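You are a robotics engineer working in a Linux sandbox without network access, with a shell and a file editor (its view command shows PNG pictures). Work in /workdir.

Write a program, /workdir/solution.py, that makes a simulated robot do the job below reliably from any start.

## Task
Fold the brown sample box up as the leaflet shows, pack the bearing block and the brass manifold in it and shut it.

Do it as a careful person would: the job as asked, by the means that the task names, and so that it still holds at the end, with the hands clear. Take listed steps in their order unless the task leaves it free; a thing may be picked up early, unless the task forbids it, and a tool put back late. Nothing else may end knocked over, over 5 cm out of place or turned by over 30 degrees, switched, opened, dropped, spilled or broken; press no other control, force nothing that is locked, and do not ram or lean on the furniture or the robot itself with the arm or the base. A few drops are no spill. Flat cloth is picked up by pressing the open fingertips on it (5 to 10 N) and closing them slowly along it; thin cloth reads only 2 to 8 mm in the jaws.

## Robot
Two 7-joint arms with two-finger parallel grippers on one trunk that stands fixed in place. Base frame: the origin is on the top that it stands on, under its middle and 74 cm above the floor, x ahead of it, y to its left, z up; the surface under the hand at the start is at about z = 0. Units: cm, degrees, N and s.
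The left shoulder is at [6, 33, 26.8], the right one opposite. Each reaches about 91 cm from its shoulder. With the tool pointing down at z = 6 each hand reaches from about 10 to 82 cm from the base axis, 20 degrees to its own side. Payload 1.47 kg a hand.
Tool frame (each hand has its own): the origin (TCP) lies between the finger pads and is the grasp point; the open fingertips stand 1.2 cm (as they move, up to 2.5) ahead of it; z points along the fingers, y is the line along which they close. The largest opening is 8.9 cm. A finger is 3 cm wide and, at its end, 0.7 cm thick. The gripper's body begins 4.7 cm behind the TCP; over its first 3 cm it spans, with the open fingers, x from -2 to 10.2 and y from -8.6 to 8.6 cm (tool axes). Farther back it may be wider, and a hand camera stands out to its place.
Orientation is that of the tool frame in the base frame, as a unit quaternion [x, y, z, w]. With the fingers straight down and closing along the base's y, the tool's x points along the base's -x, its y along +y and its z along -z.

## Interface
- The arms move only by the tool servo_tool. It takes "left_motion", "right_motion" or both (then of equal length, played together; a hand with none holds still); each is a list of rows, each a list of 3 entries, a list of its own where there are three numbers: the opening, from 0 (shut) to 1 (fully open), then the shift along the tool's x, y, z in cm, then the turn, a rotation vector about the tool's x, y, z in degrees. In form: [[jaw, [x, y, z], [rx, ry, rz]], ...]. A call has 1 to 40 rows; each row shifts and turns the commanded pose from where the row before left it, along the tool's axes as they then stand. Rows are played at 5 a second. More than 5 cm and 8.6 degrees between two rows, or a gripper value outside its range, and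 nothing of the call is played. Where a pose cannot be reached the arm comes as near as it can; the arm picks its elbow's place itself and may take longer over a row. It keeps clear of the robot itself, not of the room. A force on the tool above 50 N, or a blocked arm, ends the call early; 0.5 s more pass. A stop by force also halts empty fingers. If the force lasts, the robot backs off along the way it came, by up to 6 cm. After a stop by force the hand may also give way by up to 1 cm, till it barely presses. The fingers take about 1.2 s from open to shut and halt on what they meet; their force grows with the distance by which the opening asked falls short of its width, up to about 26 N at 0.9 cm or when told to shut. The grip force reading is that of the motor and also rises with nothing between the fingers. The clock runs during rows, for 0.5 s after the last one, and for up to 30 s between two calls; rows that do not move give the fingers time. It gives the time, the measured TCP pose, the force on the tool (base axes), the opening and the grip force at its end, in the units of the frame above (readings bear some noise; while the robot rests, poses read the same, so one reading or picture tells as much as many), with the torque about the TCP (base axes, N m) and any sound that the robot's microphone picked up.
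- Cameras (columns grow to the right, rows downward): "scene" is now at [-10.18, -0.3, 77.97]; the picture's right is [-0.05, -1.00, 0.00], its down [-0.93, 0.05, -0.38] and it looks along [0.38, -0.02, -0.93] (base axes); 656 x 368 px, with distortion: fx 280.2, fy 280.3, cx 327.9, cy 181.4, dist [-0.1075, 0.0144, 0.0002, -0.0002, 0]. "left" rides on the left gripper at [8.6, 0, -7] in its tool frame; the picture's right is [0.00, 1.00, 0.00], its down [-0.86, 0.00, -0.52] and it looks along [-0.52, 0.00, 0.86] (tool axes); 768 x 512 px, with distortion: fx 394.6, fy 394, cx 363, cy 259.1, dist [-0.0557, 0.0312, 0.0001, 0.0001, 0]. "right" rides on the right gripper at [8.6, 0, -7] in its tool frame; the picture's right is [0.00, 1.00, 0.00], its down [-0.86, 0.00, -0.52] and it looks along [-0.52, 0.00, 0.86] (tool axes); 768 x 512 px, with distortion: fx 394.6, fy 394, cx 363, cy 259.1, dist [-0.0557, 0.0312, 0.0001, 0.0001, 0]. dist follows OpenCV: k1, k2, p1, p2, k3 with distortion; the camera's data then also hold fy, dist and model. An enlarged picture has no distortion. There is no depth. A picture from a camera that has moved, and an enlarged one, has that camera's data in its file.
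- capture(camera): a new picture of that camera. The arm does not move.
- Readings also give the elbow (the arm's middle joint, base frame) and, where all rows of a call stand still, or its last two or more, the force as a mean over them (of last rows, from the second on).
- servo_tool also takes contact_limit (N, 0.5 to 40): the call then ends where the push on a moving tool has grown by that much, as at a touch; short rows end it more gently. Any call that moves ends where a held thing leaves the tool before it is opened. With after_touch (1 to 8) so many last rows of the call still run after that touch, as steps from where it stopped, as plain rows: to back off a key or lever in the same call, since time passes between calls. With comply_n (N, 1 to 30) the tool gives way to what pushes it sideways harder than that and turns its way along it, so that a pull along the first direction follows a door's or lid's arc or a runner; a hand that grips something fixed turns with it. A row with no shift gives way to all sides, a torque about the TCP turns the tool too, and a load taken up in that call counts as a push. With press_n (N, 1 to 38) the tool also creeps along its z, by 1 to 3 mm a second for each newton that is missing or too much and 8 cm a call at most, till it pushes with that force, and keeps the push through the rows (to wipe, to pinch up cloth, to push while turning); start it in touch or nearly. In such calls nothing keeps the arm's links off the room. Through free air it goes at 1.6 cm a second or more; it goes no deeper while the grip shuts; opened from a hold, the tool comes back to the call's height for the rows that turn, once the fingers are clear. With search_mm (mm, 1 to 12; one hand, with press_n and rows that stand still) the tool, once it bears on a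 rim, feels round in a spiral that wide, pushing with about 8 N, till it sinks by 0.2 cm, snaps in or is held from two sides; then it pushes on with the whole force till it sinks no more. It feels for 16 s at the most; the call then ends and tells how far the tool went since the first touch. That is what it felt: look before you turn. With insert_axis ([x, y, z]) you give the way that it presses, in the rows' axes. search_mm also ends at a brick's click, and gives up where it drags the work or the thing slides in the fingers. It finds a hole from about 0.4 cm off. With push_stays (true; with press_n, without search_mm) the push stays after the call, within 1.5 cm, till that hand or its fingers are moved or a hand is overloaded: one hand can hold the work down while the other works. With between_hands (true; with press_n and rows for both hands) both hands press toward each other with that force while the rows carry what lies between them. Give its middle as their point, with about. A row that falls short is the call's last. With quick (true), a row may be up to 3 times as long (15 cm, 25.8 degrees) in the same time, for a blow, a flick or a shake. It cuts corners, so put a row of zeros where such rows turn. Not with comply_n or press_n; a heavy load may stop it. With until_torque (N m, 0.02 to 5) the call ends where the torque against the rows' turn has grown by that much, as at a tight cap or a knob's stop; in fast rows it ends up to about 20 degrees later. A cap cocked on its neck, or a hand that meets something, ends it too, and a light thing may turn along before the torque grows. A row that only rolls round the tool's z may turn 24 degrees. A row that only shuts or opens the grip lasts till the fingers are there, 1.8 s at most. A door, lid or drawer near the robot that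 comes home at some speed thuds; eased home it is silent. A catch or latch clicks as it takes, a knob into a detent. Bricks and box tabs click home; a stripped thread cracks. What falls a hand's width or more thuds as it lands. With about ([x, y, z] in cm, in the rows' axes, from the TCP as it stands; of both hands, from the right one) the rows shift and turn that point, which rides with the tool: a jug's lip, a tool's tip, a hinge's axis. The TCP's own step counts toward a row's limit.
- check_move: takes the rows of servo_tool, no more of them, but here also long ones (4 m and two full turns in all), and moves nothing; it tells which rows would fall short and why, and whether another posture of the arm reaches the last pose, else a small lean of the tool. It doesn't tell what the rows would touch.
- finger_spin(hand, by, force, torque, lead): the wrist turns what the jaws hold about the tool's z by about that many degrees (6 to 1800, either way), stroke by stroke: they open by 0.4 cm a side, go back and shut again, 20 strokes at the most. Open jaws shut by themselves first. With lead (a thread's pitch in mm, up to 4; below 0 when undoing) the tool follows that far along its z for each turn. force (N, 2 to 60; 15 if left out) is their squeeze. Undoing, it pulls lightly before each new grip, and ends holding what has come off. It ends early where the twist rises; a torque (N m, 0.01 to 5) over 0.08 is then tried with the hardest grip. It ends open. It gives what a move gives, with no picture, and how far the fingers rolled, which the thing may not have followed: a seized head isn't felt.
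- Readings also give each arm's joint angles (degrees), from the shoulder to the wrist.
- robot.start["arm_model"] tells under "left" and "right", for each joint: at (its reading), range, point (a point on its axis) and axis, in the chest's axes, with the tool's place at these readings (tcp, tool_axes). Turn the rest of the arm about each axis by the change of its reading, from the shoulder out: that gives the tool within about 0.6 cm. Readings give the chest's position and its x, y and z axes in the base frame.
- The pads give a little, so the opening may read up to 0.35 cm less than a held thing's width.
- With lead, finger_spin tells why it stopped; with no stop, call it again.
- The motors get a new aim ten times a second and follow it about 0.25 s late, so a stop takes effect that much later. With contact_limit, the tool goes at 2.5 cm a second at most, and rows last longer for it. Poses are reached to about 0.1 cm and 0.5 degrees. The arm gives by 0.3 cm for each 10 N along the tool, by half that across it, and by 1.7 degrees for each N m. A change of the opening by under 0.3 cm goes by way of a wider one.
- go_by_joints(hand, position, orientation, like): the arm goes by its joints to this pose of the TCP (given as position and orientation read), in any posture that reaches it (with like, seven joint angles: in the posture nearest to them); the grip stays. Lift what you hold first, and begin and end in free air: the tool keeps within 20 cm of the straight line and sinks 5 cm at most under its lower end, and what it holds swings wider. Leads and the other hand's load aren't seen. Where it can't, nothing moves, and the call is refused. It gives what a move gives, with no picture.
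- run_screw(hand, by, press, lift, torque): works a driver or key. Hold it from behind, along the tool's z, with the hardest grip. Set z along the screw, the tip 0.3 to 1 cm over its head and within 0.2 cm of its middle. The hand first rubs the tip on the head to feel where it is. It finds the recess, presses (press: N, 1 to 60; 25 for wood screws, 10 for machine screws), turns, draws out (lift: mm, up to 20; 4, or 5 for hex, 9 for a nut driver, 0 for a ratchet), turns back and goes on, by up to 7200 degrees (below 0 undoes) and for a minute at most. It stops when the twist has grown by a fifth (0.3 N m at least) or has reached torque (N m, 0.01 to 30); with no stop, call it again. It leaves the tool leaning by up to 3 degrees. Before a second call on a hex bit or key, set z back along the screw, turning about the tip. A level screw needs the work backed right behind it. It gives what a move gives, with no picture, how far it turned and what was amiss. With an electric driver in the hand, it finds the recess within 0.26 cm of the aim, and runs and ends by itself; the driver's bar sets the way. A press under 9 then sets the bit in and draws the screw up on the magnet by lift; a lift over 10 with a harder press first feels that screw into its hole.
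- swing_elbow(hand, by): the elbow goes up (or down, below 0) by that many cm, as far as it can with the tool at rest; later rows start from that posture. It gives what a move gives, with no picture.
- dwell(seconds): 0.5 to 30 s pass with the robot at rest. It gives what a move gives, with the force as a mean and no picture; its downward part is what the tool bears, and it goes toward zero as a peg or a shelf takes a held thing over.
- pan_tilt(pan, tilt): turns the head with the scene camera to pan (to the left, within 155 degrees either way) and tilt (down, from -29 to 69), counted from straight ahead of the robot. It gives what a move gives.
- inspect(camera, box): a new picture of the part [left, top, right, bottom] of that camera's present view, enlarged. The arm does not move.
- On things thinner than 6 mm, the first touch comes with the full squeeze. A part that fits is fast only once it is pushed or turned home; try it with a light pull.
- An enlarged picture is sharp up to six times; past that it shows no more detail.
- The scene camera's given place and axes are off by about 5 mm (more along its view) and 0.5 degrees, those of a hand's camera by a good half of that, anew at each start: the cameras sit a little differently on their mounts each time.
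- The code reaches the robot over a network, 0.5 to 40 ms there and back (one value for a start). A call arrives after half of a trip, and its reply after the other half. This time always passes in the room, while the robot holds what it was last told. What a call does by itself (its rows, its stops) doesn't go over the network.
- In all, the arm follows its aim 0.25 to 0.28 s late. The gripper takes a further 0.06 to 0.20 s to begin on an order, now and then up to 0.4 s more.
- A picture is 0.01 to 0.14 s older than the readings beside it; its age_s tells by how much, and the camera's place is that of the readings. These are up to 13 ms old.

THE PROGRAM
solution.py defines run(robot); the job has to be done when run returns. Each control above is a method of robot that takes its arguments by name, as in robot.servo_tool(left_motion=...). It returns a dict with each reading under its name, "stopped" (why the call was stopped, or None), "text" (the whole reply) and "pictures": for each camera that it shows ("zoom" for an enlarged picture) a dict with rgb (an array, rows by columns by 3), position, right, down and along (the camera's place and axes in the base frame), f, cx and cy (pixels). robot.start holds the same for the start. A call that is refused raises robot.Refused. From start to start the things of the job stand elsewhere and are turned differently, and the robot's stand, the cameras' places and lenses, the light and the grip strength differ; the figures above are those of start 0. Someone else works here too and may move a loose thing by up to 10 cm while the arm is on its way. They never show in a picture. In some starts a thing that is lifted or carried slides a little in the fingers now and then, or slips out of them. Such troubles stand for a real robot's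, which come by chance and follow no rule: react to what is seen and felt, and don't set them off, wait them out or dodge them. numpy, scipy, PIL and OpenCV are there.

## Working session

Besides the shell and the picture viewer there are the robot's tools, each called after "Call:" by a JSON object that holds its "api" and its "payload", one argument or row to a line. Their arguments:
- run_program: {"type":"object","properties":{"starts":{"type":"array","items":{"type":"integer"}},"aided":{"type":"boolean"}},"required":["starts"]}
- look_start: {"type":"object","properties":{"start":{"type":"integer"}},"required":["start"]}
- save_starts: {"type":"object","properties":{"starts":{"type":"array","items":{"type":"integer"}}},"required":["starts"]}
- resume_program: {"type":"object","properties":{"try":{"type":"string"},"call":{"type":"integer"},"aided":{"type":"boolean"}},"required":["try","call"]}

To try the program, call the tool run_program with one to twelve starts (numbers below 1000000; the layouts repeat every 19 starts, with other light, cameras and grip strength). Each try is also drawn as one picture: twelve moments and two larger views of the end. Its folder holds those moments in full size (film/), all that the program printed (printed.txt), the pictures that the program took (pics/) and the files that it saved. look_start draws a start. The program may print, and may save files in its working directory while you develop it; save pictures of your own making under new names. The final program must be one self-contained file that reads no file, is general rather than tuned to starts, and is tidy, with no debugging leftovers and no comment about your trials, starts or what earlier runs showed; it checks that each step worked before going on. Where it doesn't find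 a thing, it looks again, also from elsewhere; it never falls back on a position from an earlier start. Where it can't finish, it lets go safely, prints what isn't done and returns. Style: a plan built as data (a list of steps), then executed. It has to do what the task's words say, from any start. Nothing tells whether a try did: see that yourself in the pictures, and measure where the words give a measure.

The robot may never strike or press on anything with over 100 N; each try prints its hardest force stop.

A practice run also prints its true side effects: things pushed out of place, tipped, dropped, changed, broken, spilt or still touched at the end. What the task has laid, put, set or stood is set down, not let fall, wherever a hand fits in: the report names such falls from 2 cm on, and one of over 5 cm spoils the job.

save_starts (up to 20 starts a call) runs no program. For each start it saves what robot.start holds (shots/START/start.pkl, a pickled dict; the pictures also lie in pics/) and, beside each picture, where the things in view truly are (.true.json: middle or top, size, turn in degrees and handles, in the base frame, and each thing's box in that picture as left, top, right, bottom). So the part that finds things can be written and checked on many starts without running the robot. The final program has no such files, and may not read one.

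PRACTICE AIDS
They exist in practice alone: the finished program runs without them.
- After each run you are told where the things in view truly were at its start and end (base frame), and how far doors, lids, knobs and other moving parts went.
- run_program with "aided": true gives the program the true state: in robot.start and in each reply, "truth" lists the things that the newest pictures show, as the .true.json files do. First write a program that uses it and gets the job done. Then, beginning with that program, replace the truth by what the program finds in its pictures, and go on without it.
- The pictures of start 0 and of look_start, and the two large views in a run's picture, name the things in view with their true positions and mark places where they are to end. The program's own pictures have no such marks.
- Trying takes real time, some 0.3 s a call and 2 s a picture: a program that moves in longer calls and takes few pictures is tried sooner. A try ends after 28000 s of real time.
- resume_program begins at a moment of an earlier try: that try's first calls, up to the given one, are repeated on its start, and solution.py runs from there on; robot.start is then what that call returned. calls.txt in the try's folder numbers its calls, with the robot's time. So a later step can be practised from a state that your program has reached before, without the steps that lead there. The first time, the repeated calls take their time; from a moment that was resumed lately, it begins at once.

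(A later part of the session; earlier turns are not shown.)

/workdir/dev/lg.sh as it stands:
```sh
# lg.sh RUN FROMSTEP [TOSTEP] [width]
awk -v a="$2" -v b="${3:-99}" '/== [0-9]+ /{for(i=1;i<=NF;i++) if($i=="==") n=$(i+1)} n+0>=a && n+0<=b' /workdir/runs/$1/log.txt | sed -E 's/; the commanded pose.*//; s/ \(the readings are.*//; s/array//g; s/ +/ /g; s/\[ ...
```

Call:
{"api": "run_program", "payload": {
  "starts": [25,26,27,21,33,35,39,43],
  "aided": true
}}

```text
start 25: the program ran to its end; ended at 120 s after 70 calls; force stops 0; side effects: none; picture: runs/078_start25/film.png
truly, at the start (base frame, cm): brown sample box middle [24.7, 29.7, 0.2], turned -36.0 degrees; bearing block middle [36.7, -20.9, 0.9], turned 55.0 degrees; brown sample box inside top [24.8, 29.8, 0.3], turned -36.0 degrees; brass manifold middle [58.8, 42.0, 0.9], turned -41.0 degrees; leaflet middle [46.1, 9.1, 13.3], turned -133.0 degrees; brown sample box right lid wing middle [45.7, 41.3, 0.2], turned to 0.0 degrees (shut 90.0, open 0.0); brown sample box lid middle [37.1, 47.0, 0.2], turned to 0.0 degrees (shut 90.0, open 0.0); brown sample box right front ear middle [27.8, 14.3, 0.2], turned to -0.0 degrees (shut 90.0, open 0.0); brown sample box lid flap middle [42.9, 55.1, 0.2], turned to 0.0 degrees (shut 90.0, open 0.0); brown sample box right side middle [34.0, 23.0, 0.2], turned to -0.0 degrees (shut 90.0, open 0.0); brown sample box right back ear middle [40.3, 31.8, 0.2], turned to 0.0 degrees (shut 90.0, open 0.0); brown sample box back wall middle [31.1, 38.6, 0.2], turned to -0.0 degrees (shut 90.0, open 0.0); brown sample box left lid wing middle [28.9, 53.3, 0.2], turned to 0.0 degrees (shut 90.0, open 0.0); stapler arm middle [20.3, -14.4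, 4.1], turned to -0.0 degrees (shut 0.0, open 9.0); stapler middle [20.2, -14.5, 1.6], turned 32.0 degrees; brown sample box front wall middle [18.4, 20.8, 0.2], turned to -0.0 degrees (shut 90.0, open 0.0)
truly, at the end (base frame, cm): brown sample box middle [24.7, 29.7, 0.2], turned -36.0 degrees; bearing block middle [25.9, -33.8, 0.9], turned 100.0 degrees; brown sample box inside top [24.8, 29.8, 0.3], turned -36.0 degrees; brass manifold middle [58.8, 42.0, 0.9], turned -41.0 degrees; brown sample box lid flap middle [42.9, 55.1, 0.2], turned to 0.0 degrees (shut 90.0, open 0.0); brown sample box lid middle [37.1, 47.0, 0.2], turned to 0.0 degrees (shut 90.0, open 0.0); brown sample box front wall middle [18.4, 20.8, 0.2], turned to -0.0 degrees (shut 90.0, open 0.0); brown sample box wall top middle [16.6, 18.3, 0.2], turned to -0.0 degrees (shut 90.0, open 0.0); brown sample box left lid wing middle [28.9, 53.3, 0.2], turned to 0.0 degrees (shut 90.0, open 0.0); brown sample box inner wall middle [14.8, 15.8, 0.2], turned to -0.0 degrees (shut 90.0, open 0.0); brown sample box right lid wing middle [45.7, 41.3, 0.2], turned to 0.0 degrees (shut 90.0, open 0.0); brown sample box right front ear middle [27.8, 14.3, 0.2], turned to -0.0 degrees (shut 90.0, open 0.0); brown sample box left front ear middle [9.2, 27.6, 0.2], turned to -0.0 degrees (shut 90.0, open 0.0); brown sample box back wall middle [31.1, 38.6, 0.2], turned to -0.0 degrees (shut 90.0, open 0.0); brown sample box left back ear middle [21.7, 45.1, 0.2], turned to 0.0 degrees (shut 90.0, open 0.0); brown sample box right side middle [34.0, 23.0, 0.2], turned to -0.0 degrees (shut 90.0, open 0.0)
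truly, parts that move: brown sample box right lid wing turns from 90 (shut) to 0 (open) degrees: 0 at the start, 0 to 0 on the way, 0 at the end; brown sample box lid turns from 90 (shut) to 0 (open) degrees: 0 at the start, 0 to 0 on the way, 0 at the end; brown sample box right front ear turns from 90 (shut) to 0 (open) degrees: -0 at the start, -0 to -0 on the way, -0 at the end; brown sample box lid flap turns from 90 (shut) to 0 (open) degrees: 0 at the start, 0 to 0 on the way, 0 at the end; brown sample box right side turns from 90 (shut) to 0 (open) degrees: -0 at the start, -0 to -0 on the way, -0 at the end; brown sample box right back ear turns from 90 (shut) to 0 (open) degrees: 0 at the start, 0 to 0 on the way, 0 at the end; brown sample box back wall turns from 90 (shut) to 0 (open) degrees: -0 at the start, -0 to -0 on the way, -0 at the end; brown sample box left lid wing turns from 90 (shut) to 0 (open) degrees: 0 at the start, 0 to 0 on the way, 0 at the end

start 26: the program ran to its end; ended at 1037 s after 559 calls; force stops 1, the hardest at 50 N; side effects: none; picture: runs/078_start26/film.png
truly, at the start (base frame, cm): brown sample box middle [23.6, 26.1, 0.2], turned -63.0 degrees; bearing block middle [25.4, -23.1, 0.9], turned -111.0 degrees; brown sample box inside top [23.7, 26.2, 0.3], turned -63.0 degrees; brass manifold middle [55.4, 48.3, 0.9], turned -168.0 degrees; leaflet middle [49.4, 8.5, 13.3], turned -134.0 degrees; brown sample box left lid wing middle [38.1, 45.2, 0.2], turned to 0.0 degrees (shut 90.0, open 0.0); brown sample box lid flap middle [51.4, 40.4, 0.2], turned to 0.0 degrees (shut 90.0, open 0.0); brown sample box lid middle [42.5, 35.9, 0.2], turned to 0.0 degrees (shut 90.0, open 0.0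); brown sample box left back ear middle [27.9, 41.1, 0.2], turned to 0.0 degrees (shut 90.0, open 0.0); brown sample box back wall middle [33.3, 31.1, 0.2], turned to -0.0 degrees (shut 90.0, open 0.0); brown sample box right back ear middle [38.4, 20.9, 0.2], turned to 0.0 degrees (shut 90.0, open 0.0); brown sample box right side middle [28.8, 15.9, 0.2], turned to -0.0 degrees (shut 90.0, open 0.0); brown sample box right lid wing middle [47.5, 26.8, 0.2], turned to 0.0 degrees (shut 90.0, open 0.0); stapler arm middle [20.3, -14.4, 4.1], turned to -0.0 degrees (shut 0.0, open 9.0); stapler middle [20.2, -14.5, 1.6], turned 32.0 degrees; brown sample box left side middle [18.3, 36.2, 0.2], turned to -0.0 degrees (shut 90.0, open 0.0)
truly, at the end (base frame, cm): brown sample box middle [26.3, -16.2, 0.2], turned 0.0 degrees; bearing block middle [29.5, -15.9, 1.2], turned -90.0 degrees; brown sample box inside top [26.3, -16.0, 0.3], turned 0.0 degrees; brass manifold middle [47.7, 21.2, 1.6], turned 142.0 degrees; brown sample box lid flap middle [26.1, 10.5, 12.6], turned to 51.2 degrees (shut 90.0, open 0.0); brown sample box right lid wing middle [34.3, 2.8, 8.6], turned to 92.9 degrees (shut 90.0, open 0.0); brown sample box lid middle [26.2, 3.5, 6.6], turned to -0.2 degrees (shut 90.0, open 0.0); brown sample box left lid wing middle [18.1, 2.7, 8.6], turned to 92.5 degrees (shut 90.0, open 0.0); leaflet middle [67.2, 10.4, 13.3], turned -135.0 degrees; brown sample box right back ear middle [32.0, -8.1, 2.9], turned to 85.8 degrees (shut 90.0, open 0.0); brown sample box back wall middle [26.2, -5.6, 1.5], turned to 29.3 degrees (shut 90.0, open 0.0); brown sample box left back ear middle [20.5, -8.1, 3.0], turned to 84.5 degrees (shut 90.0, open 0.0);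 brown sample box right side middle [35.0, -16.1, 2.9], turned to 89.7 degrees (shut 90.0, open 0.0); stapler arm middle [27.9, 52.0, 4.1], turned to -0.0 degrees (shut 0.0, open 9.0); stapler middle [27.8, 51.9, 1.6], turned 35.0 degrees; brown sample box left side middle [17.6, -16.3, 2.9], turned to 88.9 degrees (shut 90.0, open 0.0)
truly, parts that move: brown sample box left lid wing turns from 90 (shut) to 0 (open) degrees: 0 at the start, 0 to 156.9 on the way, 92.5 at the end; brown sample box lid flap turns from 90 (shut) to 0 (open) degrees: 0 at the start, 0 to 93 on the way, 51.2 at the end; brown sample box lid turns from 90 (shut) to 0 (open) degrees: 0 at the start, -0.7 to 7.3 on the way, -0.2 at the end; brown sample box left back ear turns from 90 (shut) to 0 (open) degrees: 0 at the start, -27.3 to 146.2 on the way, 84.5 at the end; brown sample box back wall turns from 90 (shut) to 0 (open) degrees: -0 at the start, -0 to 81.9 on the way, 29.3 at the end; brown sample box right back ear turns from 90 (shut) to 0 (open) degrees: 0 at the start, -21.3 to 148 on the way, 85.8 at the end; brown sample box right side turns from 90 (shut) to 0 (open) degrees: -0 at the start, -0 to 144 on the way, 89.7 at the end; brown sample box right lid wing turns from 90 (shut) to 0 (open) degrees: 0 at the start, 0 to 156.9 on the way, 92.9 at the end

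start 27: the program ran to its end; ended at 808 s after 437 calls; force stops 0; side effects: none; picture: runs/078_start27/film.png
truly, at the start (base frame, cm): brown sample box middle [16.5, -2.5, 0.2], turned 7.0 degrees; bearing block middle [57.7, -10.8, 0.9], turned 13.0 degrees; brown sample box inside top [16.5, -2.3, 0.3], turned 7.0 degrees; brass manifold middle [24.2, 43.5, 0.9], turned -47.0 degrees; stapler arm middle [39.5, -20.9, 4.1], turned to -0.0 degrees (shut 0.0, open 9.0); stapler middle [39.5, -21.0, 1.6], turned 77.0 degrees; leaflet middle [40.2, 11.9, 13.3], turned -85.0 degrees; brown sample box right front ear middle [29.2, -11.7, 0.2], turned to -0.0 degrees (shut 90.0, open 0.0); brown sample box right lid wing middle [24.1, 20.3, 0.2], turned to 0.0 degrees (shut 90.0, open 0.0); brown sample box right side middle [27.8, -1.0, 0.2], turned to -0.0 degrees (shut 90.0, open 0.0); brown sample box lid flap middle [12.6, 28.6, 0.2], turned to 0.0 degrees (shut 90.0, open 0.0); brown sample box right back ear middle [26.5, 9.6, 0.2], turned to 0.0 degrees (shut 90.0, open 0.0); brown sample box lid middle [13.9, 18.7, 0.2], turned to 0.0 degrees (shut 90.0, open 0.0)
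truly, at the end (base frame, cm): brown sample box middle [26.4, -16.2, 0.2], turned 1.0 degrees; bearing block middle [58.3, -16.1, 0.9], turned 8.0 degrees; brown sample box inside top [26.4, -16.0, 0.3], turned 1.0 degrees; brown sample box lid flap middle [26.0, 10.3, 13.0], turned to 51.4 degrees (shut 90.0, open 0.0); brown sample box lid middle [26.1, 3.3, 6.8], turned to -0.6 degrees (shut 90.0, open 0.0); brown sample box left lid wing middle [17.9, 2.4, 8.8], turned to 91.0 degrees (shut 90.0, open 0.0); brown sample box right lid wing middle [34.2, 2.7, 8.8], turned to 93.1 degrees (shut 90.0, open 0.0); brown sample box wall top middle [26.5, -24.0, 5.7], turned to 81.3 degrees (shut 90.0, open 0.0); brown sample box front wall middle [26.5, -24.3, 2.9], turned to 89.6 degrees (shut 90.0, open 0.0); brown sample box inner wall middle [26.5, -23.6, 3.0], turned to 97.8 degrees (shut 90.0, open 0.0); brown sample box back wall middle [26.2, -5.6, 1.6], turned to 30.9 degrees (shut 90.0, open 0.0); brown sample box left back ear middle [20.5, -8.2, 3.0], turned to 84.7 degrees (shut 90.0, open 0.0); brown sample box right back ear middle [32.0, -8.0, 2.9], turned to 85.5 degrees (shut 90.0, open 0.0); stapler arm middle [47.9, -26.7, 4.1], turned to -0.0 degrees (shut 0.0, open 9.0); leaflet middle [54.5, 11.9, 13.3], turned -90.0 degrees; brown sample box right side middle [35.0, -16.0, 2.9], turned to 89.9 degrees (shut 90.0, open 0.0)
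truly, parts that move: stapler arm turns from 0 (shut) to 9 (open) degrees: -0 at the start, -0 to -0 on the way, -0 at the end; brown sample box right front ear turns from 90 (shut) to 0 (open) degrees: -0 at the start, -25.2 to 148.7 on the way, 89.6 at the end; brown sample box right lid wing turns from 90 (shut) to 0 (open) degrees: 0 at the start, 0 to 157.7 on the way, 93.1 at the end; brown sample box right side turns from 90 (shut) to 0 (open) degrees: -0 at the start, -0 to 145.4 on the way, 89.9 at the end; brown sample box lid flap turns from 90 (shut) to 0 (open) degrees: 0 at the start, 0 to 93.5 on the way, 51.4 at the end; brown sample box right back ear turns from 90 (shut) to 0 (open) degrees: 0 at the start, -25.2 to 147.9 on the way, 85.5 at the end; brown sample box lid turns from 90 (shut) to 0 (open) degrees: 0 at the start, -0.6 to 3.5 on the way, -0.6 at the end; brown sample box wall top turns from 90 (shut) to 0 (open) degrees: -0 at the start, -1.2 to 97.8 on the way, 81.3 at the end

start 21: the program ran to its end; ended at 904 s after 472 calls; force stops 0; side effects: none; picture: runs/078_start21/film.png
truly, at the start (base frame, cm): brown sample box middle [9.0, -14.2, 0.2], turned -1.0 degrees; bearing block middle [47.6, -43.6, 0.9], turned -88.0 degrees; brown sample box inside top [9.0, -14.0, 0.3], turned -1.0 degrees; brass manifold middle [26.8, 21.1, 0.9], turned 136.0 degrees; leaflet middle [47.7, -6.2, 13.3], turned -98.0 degrees; stapler arm middle [39.5, -40.9, 4.1], turned to -0.0 degrees (shut 0.0, open 9.0); stapler middle [39.5, -41.0, 1.6], turned 77.0 degrees; brown sample box right back ear middle [20.6, -3.6, 0.2], turned to 0.0 degrees (shut 90.0, open 0.0); brown sample box right lid wing middle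 [19.7, 7.3, 0.2], turned to 0.0 degrees (shut 90.0, open 0.0); brown sample box right side middle [20.4, -14.4, 0.2], turned to -0.0 degrees (shut 90.0, open 0.0); brown sample box right front ear middle [20.2, -25.1, 0.2], turned to -0.0 degrees (shut 90.0, open 0.0)
truly, at the end (base frame, cm): stapler arm middle [39.5, -40.9, 4.1], turned to -0.0 degrees (shut 0.0, open 9.0); brown sample box wall top middle [26.3, -24.1, 5.7], turned to 81.4 degrees (shut 90.0, open 0.0)
truly, parts that move: stapler arm turns from 0 (shut) to 9 (open) degrees: -0 at the start, -0 to -0 on the way, -0 at the end; brown sample box right back ear turns from 90 (shut) to 0 (open) degrees: 0 at the start, -17.8 to 146.9 on the way, 89.5 at the end; brown sample box right lid wing turns from 90 (shut) to 0 (open) degrees: 0 at the start, 0 to 155.8 on the way, 91.7 at the end; brown sample box right side turns from 90 (shut) to 0 (open) degrees: -0 at the start, -0 to 142.7 on the way, 89.8 at the end; brown sample box right front ear turns from 90 (shut) to 0 (open) degrees: -0 at the start, -17.8 to 147.4 on the way, 89.6 at the end; brown sample box lid flap turns from 90 (shut) to 0 (open) degrees: 0 at the start, 0 to 116.8 on the way, 87.7 at the end; brown sample box lid turns from 90 (shut) to 0 (open) degrees: 0 at the start, -0.6 to 92 on the way, 92 at the end; brown sample box back wall turns from 90 (shut) to 0 (open) degrees: -0 at the start, -0.3 to 90.5 on the way, 87.7 at the end

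start 33: the program ran to its end; ended at 1000 s after 527 calls; force stops 1, the hardest at 50 N; side effects: none; picture: runs/078_start33/film.png
truly, at the start (base frame, cm): brown sample box middle [9.9, -17.8, 0.2], turned 3.0 degrees; bearing block middle [56.5, -15.1, 0.9], turned 87.0 degrees; brown sample box inside top [9.9, -17.7, 0.3], turned 3.0 degrees; brass manifold middle [26.5, 24.6, 0.9], turned -21.0 degrees; stapler arm middle [39.5, -40.9, 4.1], turned to -0.0 degrees (shut 0.0, open 9.0); stapler middle [39.5, -41.0, 1.6], turned 77.0 degrees; leaflet middle [38.6, -6.1, 13.3], turned -101.0 degrees; brown sample box right front ear middle [21.9, -27.9, 0.2], turned to -0.0 degrees (shut 90.0, open 0.0); notebook middle [50.0, 41.0, 0.7], turned -82.0 degrees; brown sample box right side middle [21.3, -17.2, 0.2], turned to -0.0 degrees (shut 90.0, open 0.0); brown sample box right lid wing middle [18.9, 4.4, 0.2], turned to 0.0 degrees (shut 90.0, open 0.0); brown sample box inner wall middle [10.9, -34.9, 0.2], turned to -0.0 degrees (shut 90.0, open 0.0); brown sample box right back ear middle [20.6, -6.4, 0.2], turned to 0.0 degrees (shut 90.0, open 0.0); brown sample box wall top middle [10.7, -31.8, 0.2], turned to -0.0 degrees (shut 90.0, open 0.0); brown sample box front wall middle [10.5, -28.7, 0.2], turned to -0.0 degrees (shut 90.0, open 0.0)
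truly, at the end (base frame, cm): brown sample box middle [15.9, -9.4, 0.2], turned 1.0 degrees; brown sample box inside top [15.9, -9.3, 0.3], turned 1.0 degrees; stapler arm middle [39.5, -40.9, 4.1], turned to -0.0 degrees (shut 0.0, open 9.0)
truly, parts that move: stapler arm turns from 0 (shut) to 9 (open) degrees: -0 at the start, -0 to -0 on the way, -0 at the end; brown sample box right front ear turns from 90 (shut) to 0 (open) degrees: -0 at the start, -19.4 to 147.8 on the way, 89.6 at the end; brown sample box right side turns from 90 (shut) to 0 (open) degrees: -0 at the start, -0 to 143.3 on the way, 89.8 at the end; brown sample box right lid wing turns from 90 (shut) to 0 (open) degrees: 0 at the start, 0 to 156.1 on the way, 92.2 at the end; brown sample box inner wall turns from 90 (shut) to 0 (open) degrees: -0 at the start, -0 to 109.3 on the way, 95 at the end; brown sample box right back ear turns from 90 (shut) to 0 (open) degrees: 0 at the start, -19.3 to 146 on the way, 89.5 at the end; brown sample box wall top turns from 90 (shut) to 0 (open) degrees: -0 at the start, -0 to 97.5 on the way, 84.2 at the end; brown sample box front wall turns from 90 (shut) to 0 (open) degrees: -0 at the start, -0.1 to 90.6 on the way, 89.5 at the end

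start 35: the program ran to its end; ended at 1139 s after 663 calls; force stops 0; side effects: none; picture: runs/078_start35/film.png
truly, at the start (base frame, cm): brown sample box middle [5.1, 16.6, 0.2], turned -4.0 degrees; bearing block middle [50.1, -0.6, 0.9], turned 117.0 degrees; brown sample box inside top [5.1, 16.8, 0.3], turned -4.0 degrees; brass manifold middle [25.9, 45.6, 0.9], turned -89.0 degrees; leaflet middle [30.7, 16.5, 13.3], turned -95.0 degrees; stapler arm middle [34.5, -15.9, 4.1], turned to -0.0 degrees (shut 0.0, open 9.0); stapler middle [34.5, -16.0, 1.6], turned 77.0 degrees; brown sample box lid flap middle [7.6, 47.7, 0.2], turned to 0.0 degrees (shut 90.0, open 0.0)
truly, at the end (base frame, cm): brown sample box middle [15.8, -16.5, 0.2], turned 1.0 degrees
truly, parts that move: stapler arm turns from 0 (shut) to 9 (open) degrees: -0 at the start, -0 to -0 on the way, -0 at the end; brown sample box lid flap turns from 90 (shut) to 0 (open) degrees: 0 at the start, 0 to 113.2 on the way, 87.7 at the end; brown sample box right front ear turns from 90 (shut) to 0 (open) degrees: -0 at the start, -24.4 to 147 on the way, 89.6 at the end; brown sample box right side turns from 90 (shut) to 0 (open) degrees: -0 at the start, -0.1 to 145.1 on the way, 89.9 at the end; brown sample box right back ear turns from 90 (shut) to 0 (open) degrees: 0 at the start, -24.4 to 147.1 on the way, 89.5 at the end; brown sample box right lid wing turns from 90 (shut) to 0 (open) degrees: 0 at the start, 0 to 155.8 on the way, 91.5 at the end; brown sample box lid turns from 90 (shut) to 0 (open) degrees: 0 at the start, -0.7 to 92 on the way, 92 at the end; brown sample box back wall turns from 90 (shut) to 0 (open) degrees: -0 at the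 start, -0.1 to 90.5 on the way, 87.7 at the end

start 39: the program ran to its end; ended at 1080 s after 620 calls; force stops 0; side effects: none; picture: runs/078_start39/film.png
truly, at the start (base frame, cm): brown sample box middle [-0.3, -16.4, 0.2], turned -9.0 degrees; bearing block middle [50.4, -42.5, 0.9], turned -180.0 degrees; brown sample box inside top [-0.3, -16.2, 0.3], turned -9.0 degrees; brass manifold middle [28.7, 32.1, 0.9], turned -148.0 degrees; leaflet middle [33.0, -0.2, 13.3], turned -94.0 degrees; stapler arm middle [34.5, -35.9, 4.1], turned to -0.0 degrees (shut 0.0, open 9.0); stapler middle [34.5, -36.0, 1.6], turned 77.0 degrees; brown sample box right front ear middle [9.4, -28.7, 0.2], turned to -0.0 degrees (shut 90.0, open 0.0); brown sample box right back ear middle [12.5, -7.4, 0.2], turned to 0.0 degrees (shut 90.0, open 0.0); brown sample box right lid wing middle [13.1, 3.5, 0.2], turned to 0.0 degrees (shut 90.0, open 0.0); brown sample box right side middle [11.0, -18.1, 0.2], turned to -0.0 degrees (shut 90.0, open 0.0); brown sample box inner wall middle [-2.8, -33.2, 0.2], turned to -0.0 degrees (shut 90.0, open 0.0)
truly, at the end (base frame, cm): brown sample box middle [11.9, -16.7, 0.2], turned 1.0 degrees; brown sample box inside top [11.9, -16.5, 0.3], turned 1.0 degrees; stapler arm middle [34.5, -35.9, 4.1], turned to -0.0 degrees (shut 0.0, open 9.0)
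truly, parts that move: stapler arm turns from 0 (shut) to 9 (open) degrees: -0 at the start, -0 to -0 on the way, -0 at the end; brown sample box right front ear turns from 90 (shut) to 0 (open) degrees: -0 at the start, -14.3 to 148 on the way, 89.6 at the end; brown sample box right back ear turns from 90 (shut) to 0 (open) degrees: 0 at the start, -14.3 to 148.7 on the way, 89.5 at the end; brown sample box right lid wing turns from 90 (shut) to 0 (open) degrees: 0 at the start, 0 to 157.4 on the way, 92.6 at the end; brown sample box right side turns from 90 (shut) to 0 (open) degrees: -0 at the start, -0.1 to 141.6 on the way, 90 at the end; brown sample box inner wall turns from 90 (shut) to 0 (open) degrees: -0 at the start, -0 to 107.9 on the way, 94.7 at the end; brown sample box lid flap turns from 90 (shut) to 0 (open) degrees: 0 at the start, 0 to 113.2 on the way, 87.8 at the end; brown sample box lid turns from 90 (shut) to 0 (open) degrees: 0 at the start, -0.6 to 92 on the way, 92 at the end

start 43: the program ran to its end; ended at 1061 s after 580 calls; force stops 1, the hardest at 50 N; side effects: none; picture: runs/078_start43/film.png
truly, at the start (base frame, cm): brown sample box middle [15.6, 13.8, 0.2], turned -7.0 degrees; bearing block middle [28.4, -6.2, 0.9], turned -58.0 degrees; brown sample box inside top [15.6, 13.9, 0.3], turned -7.0 degrees; brass manifold middle [22.0, 54.8, 0.9], turned 104.0 degrees; leaflet middle [48.5, 16.0, 13.3], turned -100.0 degrees; stapler arm middle [39.5, -15.9, 4.1], turned to -0.0 degrees (shut 0.0, open 9.0); stapler middle [39.5, -16.0, 1.6], turned 77.0 degrees; brown sample box right front ear middle [25.6, 1.7, 0.2], turned to -0.0 degrees (shut 90.0, open 0.0); brown sample box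 right side middle [26.9, 12.3, 0.2], turned to -0.0 degrees (shut 90.0, open 0.0); brown sample box right back ear middle [28.2, 23.0, 0.2], turned to 0.0 degrees (shut 90.0, open 0.0)
truly, at the end (base frame, cm): brown sample box middle [21.9, -16.2, 0.2], turned 0.0 degrees; brown sample box wall top middle [21.9, -24.0, 5.7], turned to 81.2 degrees (shut 90.0, open 0.0)
truly, parts that move: stapler arm turns from 0 (shut) to 9 (open) degrees: -0 at the start, -0 to -0 on the way, -0 at the end; brown sample box right front ear turns from 90 (shut) to 0 (open) degrees: -0 at the start, -13.3 to 147.4 on the way, 89.6 at the end; brown sample box right side turns from 90 (shut) to 0 (open) degrees: -0 at the start, -0 to 141.1 on the way, 89.9 at the end; brown sample box right back ear turns from 90 (shut) to 0 (open) degrees: 0 at the start, -13.3 to 148.5 on the way, 89.5 at the end; brown sample box right lid wing turns from 90 (shut) to 0 (open) degrees: 0 at the start, 0 to 158.1 on the way, 93.3 at the end; brown sample box lid flap turns from 90 (shut) to 0 (open) degrees: 0 at the start, 0 to 113.2 on the way, 87.4 at the end; brown sample box lid turns from 90 (shut) to 0 (open) degrees: 0 at the start, -0.7 to 92.3 on the way, 92.3 at the end; brown sample box back wall turns from 90 (shut) to 0 (open) degrees: -0 at the start, -0 to 90.5 on the way, 87.7 at the end
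```

```bash
cd /workdir; for r in runs/078_*; do echo "--- $r"; sh dev/lg.sh $(basename $r) 0 99 140 | grep -E "TROUBLE|>>|PRINT|LOST|tight|END|Error" | grep -v "click"; done
```

```text
--- runs/078_start21
 478 >> stopped in row 4 (right hand): the held thing left the tool
 736 tight 0.66 to carry the bearing block
 753 tight 0.66 to carry the bearing block
 773 tight 0.78 to carry the manifold
 789 tight 0.78 to carry the manifold
 904 PRINT The box is folded, packed and shut.
 904 END call 472 real 1432
--- runs/078_start25
 117 >> right hand out of reach, approached as far as the arm can: row 3 (row 3: the arm would meet the other arm; short by 1.1 cm and 0.0 d
 117 TROUBLE a pose was out of reach
 120 >> right hand out of reach, approached as far as the arm can: row 2 (row 2: the arm would meet the other arm; short by 3.8 cm and 0.0 d
 120 TROUBLE a pose was out of reach
 120 PRINT Not done: lay the blank out; fold up the near side wall; fold up the far side wall; fold in the far 
 120 END call 70 real 191
--- runs/078_start26
 91 >> stopped in row 11 (left hand): F changed by as much as was asked
 93 tight 0.57 to carry the bearing block
 115 tight 0.57 to carry the bearing block
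 242 >> stopped in row 2 (right hand): F passed its limit at 50 N
 242 TROUBLE stopped in row 2 (right hand): F passed its limit at 50 N
 881 tight 0.49 to carry the bearing block
 889 tight 0.66 to carry the bearing block
 903 tight 0.62 to carry the bearing block
 919 tight 0.66 to carry the bearing block
 933 TROUBLE the bearing block does not stay where it is seen
 934 tight 0.66 to carry the bearing block
 940 tight 0.66 to carry the bearing block
 955 tight 0.66 to carry the bearing block
 970 tight 0.66 to carry the bearing block
 984 >> stopped in row 20 (left hand): F changed by as much as was asked
 987 tight 0.77 to carry the manifold
 997 tight 0.77 to carry the manifold
 1005 TROUBLE the manifold is not in the fingers
 1016 tight 0.77 to carry the manifold
 1024 tight 0.77 to carry the manifold
 1036 >> heard: thud | stopped in row 19 (left hand): the held thing left the tool
 1036 TROUBLE what was held slipped from the fingers
 1037 PRINT Not done: pack the manifold; shut the box; push the box aside; put back what was moved; take the han
 1037 END call 559 real 1596
--- runs/078_start27
 38 tight 0.60 to carry the bearing block
 51 tight 0.93 to carry the bearing block
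 66 >> stopped in row 10 (right hand): the held thing left the tool
 66 TROUBLE what was held slipped from the fingers
 94 >> stopped in row 2 (left hand): F changed by as much as was asked
 538 >> stopped in row 4 (right hand): the held thing left the tool
 808 TROUBLE found no way to carry the bearing block
 808 TROUBLE found no way to carry the bearing block
 808 PRINT Not done: pack the bearing block; pack the manifold; shut the box; push the box aside; put back what
 808 END call 437 real 1302
--- runs/078_start33
 23 tight 0.32 to carry the bearing block
 44 tight 0.25 to carry the bearing block
 108 >> stopped in row 11 (left hand): F changed by as much as was asked
 130 >> stopped in row 24 (right hand): F passed its limit at 50 N
 789 tight 0.66 to carry the bearing block
 808 tight 0.66 to carry the bearing block
 825 >> stopped in row 20 (right hand): F changed by as much as was asked
 827 tight 0.77 to carry the manifold
 847 tight 0.77 to carry the manifold
 878 >> left hand out of reach, approached as far as the arm can: row 1 (row 1: the arm would meet the other arm; short by 3.6 cm and 0.0 de
 917 >> stopped in row 4 (left hand): the held thing left the tool
 1000 PRINT The box is folded, packed and shut.
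 1000 END call 527 real 1557
--- runs/078_start35
 44 >> stopped in row 11 (right hand): F changed by as much as was asked
 99 >> stopped in row 11 (right hand): F changed by as much as was asked
 159 >> stopped in row 21 (right hand): F changed by as much as was asked
 169 >> stopped in row 8 (right hand): F changed by as much as was asked
 925 tight 0.67 to carry the bearing block
 941 tight 0.67 to carry the bearing block
 956 >> stopped in row 20 (right hand): F changed by as much as was asked
 958 tight 0.78 to carry the manifold
 976 tight 0.78 to carry the manifold
 1042 >> stopped in row 4 (left hand): the held thing left the tool
 1101 >> stopped in row 11 (right hand): F changed by as much as was asked
 1139 PRINT The box is folded, packed and shut.
 1139 END call 663 real 1743
--- runs/078_start39
 66 >> stopped in row 11 (left hand): F changed by as much as was asked
 86 >> left hand out of reach, approached as far as the arm can: row 5 (row 5: the arm would meet the robot's body; short by 0.3 cm and 0.0 
 86 TROUBLE a pose was out of reach
 880 tight 0.67 to carry the bearing block
 895 tight 0.67 to carry the bearing block
 912 >> stopped in row 20 (right hand): F changed by as much as was asked
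 914 tight 0.77 to carry the manifold
 934 tight 0.77 to carry the manifold
 965 >> left hand out of reach, approached as far as the arm can: row 1 (row 1: the arm would meet the other arm; short by 3.4 cm and 0.0 de
 1003 >> stopped in row 4 (left hand): the held thing left the tool
 1066 >> stopped in row 2 (left hand): F changed by as much as was asked
 1080 PRINT The box is folded, packed and shut.
 1080 END call 620 real 1751
--- runs/078_start43
 41 >> stopped in row 2 (left hand): F changed by as much as was asked
 71 >> stopped in row 11 (right hand): F changed by as much as was asked
 177 >> stopped in row 2 (right hand): F passed its limit at 50 N
 177 TROUBLE stopped in row 2 (right hand): F passed its limit at 50 N
 566 >> stopped in row 4 (right hand): the held thing left the tool
 569 >> stopped in row 4 (right hand): the held thing left the tool
 832 tight 0.67 to carry the bearing block
 848 tight 0.67 to carry the bearing block
 864 >> stopped in row 20 (left hand): F changed by as much as was asked
 866 tight 0.78 to carry the manifold
 878 TROUBLE go_by_joints was refused: it found no way there; nothing moved
 878 tight 0.78 to carry the manifold
 891 tight 0.78 to carry the manifold
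 968 >> stopped in row 5 (left hand): the held thing left the tool
 1061 PRINT The box is folded, packed and shut.
 1061 END call 580 real 1653
```

```bash
cd /workdir && sh dev/lg.sh 078_start25 1 4 170 | grep -vE "bear |pressed|dragged" | tail -32; echo; sh dev/lg.sh 078_start27 0 2 170 | grep -vE "bear "; sh dev/lg.sh 078_start27 20 20 170
```

```text
 21 slide right [3.5 -20. 22.67] [-0.35 0.71 -0.61] [0.35 0.71 0.61] [67.17 10.58 -45.02]
 27 elbow l tip [57.5 16.96 41.36] err [-0.01 -0.04 -0.1] F [0 0 0] w 0.0 [-30 -17 44 107 4 55 14]
 31 elbow r tip [57.25 -17.16 41.45] err [-0.27 -0.16 -0.01] F [0 0 0] w 0.0 [-29 -18 43 108 5 55 14]
 34 <6> leaflet (45.9 9.3 -43.0) err -0.21 0.17 0.0 sh 0.95
 46 <7> leaflet (66.9 10.5 -44.6) err -0.07 0.23 0.4 sh 0.93
 50 == 2 clear the work area call 34 real 79
 56 by joints left [-28. -29. -14. 126. 15. 60. -47.] [71. 2. -0. 91. 0. 87. 103.]
 61 <8> stapler (19.8 -14.5 31.8) err -0.42 -0.05 -0.2 sh 1.00
 61 carry stapler left [66. 42. 77.71] lift 7 11 z [0. 0. -1.]
 71 GRASP stapler 9
 81 set l tip [66.51 44.31 0.1] err [-0.01 -0.04 -0.03] F [0 0 -2] w 3.82 [3 44 -17 91 16 48 57]
 83 <10> stapler (65.8 41.9 78.0) err -0.27 -0.32 0.0 sh 1.00
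 91 <11> bearing block (36.8 -21.1 55.4) err 0.09 -0.22 0.4 sh 1.00
 91 carry bearing block right [26. -34. 100.23] lift 7 4 z [-0.06 0.34 -0.94]
 97 GRASP bearing block 12
 102 set r tip [25.38 -30.84 0.63] err [-0.03 -0.03 0.07] F [1 1 -1] w 4.4 [7 -23 -22 178 18 34 -129]
 104 <13> bearing block (26.2 -33.8 100.0) err 0.27 -0.01 -0.0 sh 1.00
 104 == 3 lay the blank out call 60 real 173
 104 drag [('left', (0, 27, 0), ([0., 0., -1.])), ('right', (0, -12.3, 0), ([0., 0., -1.]))] [25.86 14.07 -17.75]
 107 elbow l tip [41.35 58.02 37.39] err [-0.17 0.02 -0.07] F [-1 1 0] w 0.0 [-28 -30 -14 126 16 60 -47]
 111 by joints right [-0. -50. -10. 133. 12. 102. -105.] [78. 14. -0. 76. 0. 90. 95.]
 117 >> right hand out of reach, approached as far as the arm can: row 3 (row 3: the arm would meet the other arm; short by 1.1 cm and 0.0 degrees)
 117 TROUBLE a pose was out of reach
 117 l tip [-0.15 27.07 15.88] err [-0.15 0.06 -0.12] F [1 0 -1] w 0.0 [-24 -12 -5 137 -2 54 -46]
 117 r tip [-0.04 -12.24 24.51] err [0. 0. 0.] F [0 0 1] w 0.0 [74 13 4 94 -1 73 96]
 118 drag [('left', (0, 27, 0), ([0., 0., -1.])), ('right', (0, -12.3, 0), ([0., 0., -1.]))] [25.86 14.07 -17.75]
 120 >> right hand out of reach, approached as far as the arm can: row 2 (row 2: the arm would meet the other arm; short by 3.8 cm and 0.0 degrees)
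 120 TROUBLE a pose was out of reach
 120 l tip [-0.06 26.9 21.78] err [-0.05 -0.1 -0.22] F [0 0 -1] w 0.0 [-23 -16 -5 131 -2 65 -45]
 120 r tip [-0.02 -12.27 23.97] err [0. 0. 0.] F [0 -1 0] w 0.0 [74 13 4 95 -1 72 96]
 120 PRINT Not done: lay the blank out; fold up the near side wall; fold up the far side wall; fold in the far 
 120 END call 70 real 191

 0 == 0 look over the table call 0 real 0
 6 elbow r tip [54.78 -11.32 37.55] err [0. -0.03 0.] F [-1 0 0] w 0.0 [-10 19 45 70 -13 97 -148]
 7 by joints right [-10. 19. 45. 70. -13. 97. -148.] [-29. -62. -4. 134. 13. 81. -30.]
 14 elbow l tip [34.4 30.96 37.51] err [0. -0.01 -0.04] F [0 0 0] w 0.0 [20 -36 -10 120 -6 96 -169]
 26 <5> leaflet (40.2 12.2 5.0) err 0.01 0.30 -0.0 
 26 <5> rail (65.8 11.3 -0.2) 
 26 <5> box (16.8 -2.0 7.0) err 0.30 0.51 -0.0 
 26 <5> stapler (39.7 -20.2 74.0) 
 26 <5> bearing block (57.7 -10.5 13.4) err 0.03 0.30 0.4 
 30 elbow l tip [57.62 17.27 41.42] err [0.1 0.27 -0.04] F [0 -1 1] w 0.0 [-24 -16 39 107 2 55 16]
 35 elbow r tip [57.37 -16.92 41.3] err [-0.14 0.08 -0.16] F [-2 1 0] w 0.0 [-31 -18 44 107 5 55 14]
 38 <7> manifold (24.4 43.9 -46.2) err 0.21 0.41 0.8 
 38 == 1 move the leaflet away call 29 real 63
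 38 leaflet to [55.44 12.14 -0.22] 45.8625120123167
 38 tight 0.60 to carry the bearing block
 46 by joints right [-29. -29. -14. 126. 16. 60. -47.] [24. 14. -0. 76. 0. 90. -169.]
 51 <8> bearing block (58.2 -10.7 12.9) err 0.48 0.10 -0.1 sh 0.97
 51 tight 0.93 to carry the bearing block
 51 carry bearing block right [58. -22. -31.62] lift 11 3 z [0. 0. -1.]
 63 GRASP bearing block 9
 66 >> stopped in row 10 (right hand): the held thing left the tool
 66 TROUBLE what was held slipped from the fingers
 66 l tip [31.87 56.32 37.52] err [0. 0. 0.] F [0 1 0] w 0.0 [-23 -30 -18 126 12 59 -44]
 66 r tip [36.72 -22.55 8.19] err [0. 0. 0.] F [0 0 0] w 0.0 [22 18 -7 116 3 47 -140]
 78 <12> bearing block (58.4 -15.5 4.6) err 0.07 0.58 -3.4 
 78 leaflet to [55.44 12.14 -0.22] 45.8625120123167
 78 slide left [-2. 20. 13.14] [-0.17 -0.94 -0.3] [-0.47 0.34 -0.81] [55.44 12.14 -0.22]
 86 <13> leaflet (40.2 12.2 4.9) err 0.00 0.30 -0.1 sh 1.00
 94 >> stopped in row 2 (left hand): F changed by as much as was asked
 97 <14> leaflet (54.5 12.3 0.2) err 0.03 0.39 0.2 sh 1.00
 104 == 2 clear the work area call 62 real 169
 112 <15> stapler (39.6 -20.2 76.3) err 0.11 0.77 -0.7 sh 0.86
 112 carry stapler right [48. -26. 73.96] lift 7 3 z [0. 0. -1.]
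 119 GRASP stapler 16
 124 set r tip [48.11 -26.03 0.32] err [0.11 -0.04 0.19] F [0 1 -1] w 3.76 [4 14 5 138 -2 28 -63]
 126 <17> stapler (48.0 -26.1 74.1) err 0.13 0.72 0.1 sh 0.86
 808 == 20 pack the bearing block call 437 real 1301
 808 TROUBLE found no way to carry the bearing block
 808 l tip [-0.06 30.38 24.77] err [-0.1 -0.06 -0.23] F [0 0 1] w 0.0 [-33 -73 44 140 43 102 85]
 808 r tip [-0.01 -21.6 25.08] err [-0.03 -0.03 0.08] F [1 0 0] w 0.01 [-17 -56 3 151 2 84 73]
 808 TROUBLE found no way to carry the bearing block
 808 l tip [-0.06 30.38 24.77] err [-0.1 -0.06 -0.23] F [0 0 1] w 0.0 [-33 -73 44 140 43 102 85]
 808 r tip [-0.01 -21.6 25.08] err [-0.03 -0.03 0.08] F [1 0 0] w 0.01 [-17 -56 3 151 2 84 73]
 808 PRINT Not done: pack the bearing block; pack the manifold; shut the box; push the box aside; put back what
 808 END call 437 real 1302
```

```bash
cd /workdir && sh dev/lg.sh 078_start26 1 2 170 | grep -vE "bear "; sh dev/lg.sh 078_start26 20 21 170
```

```text
 22 == 1 move the leaflet away call 19 real 42
 22 leaflet to [67.09 10.66 -44.81] 44.19162822226193
 22 slide right [-2. -20. 13.14] [-0.35 0.71 -0.61] [-0.35 -0.71 -0.61] [67.09 10.66 -44.81]
 26 elbow l tip [57.36 17.08 41.53] err [-0.16 0.08 0.07] F [0 0 0] w 0.0 [-30 -18 44 107 5 56 14]
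 31 elbow r tip [57.42 -17.01 41.7] err [-0.1 -0.02 0.24] F [0 1 -1] w 0.01 [-30 -17 44 107 5 56 14]
 37 <6> leaflet (49.3 8.6 -43.3) err -0.12 0.12 0.7 sh 0.97
 48 <7> leaflet (67.1 10.6 -44.6) err -0.13 0.21 0.4 sh 0.95
 54 == 2 clear the work area call 34 real 84
 63 by joints left [-29. -30. -14. 127. 16. 59. -47.] [74. 4. -0. 89. 0. 87. 108.]
 68 <8> stapler (20.4 -14.6 32.0) err 0.22 -0.07 -0.0 sh 0.87
 68 carry stapler left [28. 52. 34.56] lift 7 10 z [0. 0. -1.]
 81 GRASP stapler 9
 91 >> stopped in row 11 (left hand): F changed by as much as was asked
 91 set l tip [27.92 51.98 0.4] err [0. 0. 0.] F [0 0 -3] w 3.76 [6 -10 -52 165 -22 23 9]
 93 <10> stapler (27.5 51.5 34.9) err -0.31 -0.37 -0.1 sh 0.95
 93 tight 0.57 to carry the bearing block
 108 elbow r tip [41.14 -58.01 37.29] err [0.02 0. 0.] F [-1 1 0] w 0.03 [-28 -30 -14 127 15 60 -47]
 109 by joints right [-28. -30. -14. 127. 15. 60. -47.] [39. -31. 2. 121. -9. 107. 150.]
 115 <11> bearing block (25.7 -23.3 69.0) err 0.32 -0.24 0.0 sh 1.00
 115 tight 0.57 to carry the bearing block
 115 carry bearing block right [26. -36. 69.16] lift 7 3 z [-0.12 -0.32 -0.94]
 126 GRASP bearing block 12
 131 set r tip [26.57 -34.53 0.63] err [0.02 0.01 0.07] F [0 0 -1] w 4.42 [16 -16 -6 172 -31 39 147]
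 134 <13> bearing block (26.2 -36.3 69.0) err 0.21 -0.36 0.0 sh 1.00
 881 == 20 pack the bearing block call 488 real 1419
 881 tight 0.49 to carry the bearing block
 889 <108> bearing block (25.9 -36.1 68.8) err -0.08 -0.19 -0.2 sh 1.00
 889 tight 0.66 to carry the bearing block
 897 elbow l tip [41.5 57.86 37.18] err [-0.02 -0.14 -0.28] F [0 0 0] w 0.01 [-24 -30 -17 127 13 59 -46]
 903 <109> bearing block (26.1 -36.2 68.9) err 0.08 -0.29 -0.1 sh 1.00
 903 tight 0.62 to carry the bearing block
 907 elbow l tip [26.61 -34.67 34.27] err [0.13 -0.05 -0.43] F [0 0 0] w 6.24 [54 47 39 37 -17 86 -33]
 914 elbow r tip [41.54 -58.01 37.3] err [0.02 -0.01 -0.16] F [0 -1 0] w 0.0 [-14 -32 -24 127 7 58 -40]
 919 <110> bearing block (26.0 -36.1 69.0) err -0.03 -0.17 -0.0 sh 1.00
 919 tight 0.66 to carry the bearing block
 923 elbow r tip [26.69 -34.78 34.65] err [0.05 -0.05 -0.05] F [0 0 0] w 6.23 [-5 -45 13 130 -9 102 114]
 933 <111> bearing block (26.0 -36.1 68.8) err -0.01 -0.22 -0.2 sh 1.00
 933 TROUBLE the bearing block does not stay where it is seen
 933 l tip [0.12 -18.2 12.33] err [0.04 0.14 -0.37] F [0 1 0] w 6.19 [45 44 34 80 -14 46 -35]
 933 r tip [14.93 -41.73 37.41] err [0.01 0.09 -0.05] F [0 1 0] w 0.0 [34 -59 -49 124 -38 69 -5]
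 934 tight 0.66 to carry the bearing block
 937 elbow l tip [27.06 -32.81 34.01] err [-0.2 -0.12 -0.69] F [-1 0 0] w 6.19 [55 36 24 52 -2 79 -39]
 940 <112> bearing block (26.0 -36.2 68.8) err 0.01 -0.28 -0.2 sh 1.00
 940 tight 0.66 to carry the bearing block
 950 elbow r tip [41.61 -57.93 37.41] err [0.09 0.07 -0.05] F [0 0 -1] w 0.0 [-18 -31 -21 126 10 58 -42]
 955 <113> bearing block (25.9 -36.1 68.7) err -0.11 -0.20 -0.3 sh 1.00
 955 tight 0.66 to carry the bearing block
 959 elbow r tip [26.53 -34.61 34.84] err [-0.04 0.11 0.14] F [0 0 1] w 6.15 [-4 -45 12 130 -10 103 114]
 970 <114> bearing block (25.9 -36.1 68.8) err -0.09 -0.20 -0.2 sh 1.00
 970 tight 0.66 to carry the bearing block
 970 carry bearing block left [29.43 -16.25 90.36] lift 11 4 z [0. -0.34 -0.94]
 976 GRASP bearing block 115
 984 >> stopped in row 20 (left hand): F changed by as much as was asked
 984 set l tip [29.47 -14.76 0.92] err [0. 0. 0.] F [0 0 0] w 4.41 [38 24 24 132 6 8 -38]
 987 <116> bearing block (29.5 -16.1 90.2) err 0.00 -0.20 0.2 sh 1.00
 987 == 21 pack the manifold call 532 real 1533
 987 tight 0.77 to carry the manifold
 997 <117> manifold (55.8 48.4 11.7) err 0.36 0.07 -0.3 sh 1.00
 997 tight 0.77 to carry the manifold
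 997 carry manifold left [22.83 -16.29 -89.64] lift 15 13 z [0. -0.34 -0.94]
 1005 GRASP manifold 118
 1005 TROUBLE the manifold is not in the fingers
 1005 l tip [28.29 64.16 0.73] err [-0.01 0.01 -0.03] F [0 0 0] w 0.02 [-17 19 2 139 19 2 -23]
 1005 r tip [14.92 -41.91 37.49] err [0. 0. 0.] F [0 0 0] w 0.02 [35 -60 -49 124 -39 70 -5]
 1014 elbow r tip [41.54 -58.06 37.47] err [0.02 0.03 -0.02] F [0 0 0] w 0.02 [-30 -29 -12 126 17 60 -48]
 1016 <121> manifold (49.0 45.2 11.7) err -0.02 -0.02 0.7 
 1016 tight 0.77 to carry the manifold
 1024 <122> manifold (49.3 45.3 11.2) err 0.27 0.07 0.2 sh 1.00
 1024 tight 0.77 to carry the manifold
 1024 carry manifold left [22.83 -16.29 -89.64] lift 15 13 z [0. -0.34 -0.94]
 1031 GRASP manifold 123
 1036 >> heard: thud | stopped in row 19 (left hand): the held thing left the tool
 1036 TROUBLE what was held slipped from the fingers
 1036 l tip [14.17 29.94 13.] err [0. 0. 0.] F [-1 -1 1] w 0.01 [37 -17 -15 151 21 35 -72]
 1036 r tip [14.57 -42.06 37.47] err [0. 0. 0.] F [0 1 0] w 0.02 [-30 -29 -13 126 16 60 -48]
 1037 PRINT Not done: pack the manifold; shut the box; push the box aside; put back what was moved; take the han
 1037 END call 559 real 1596
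```

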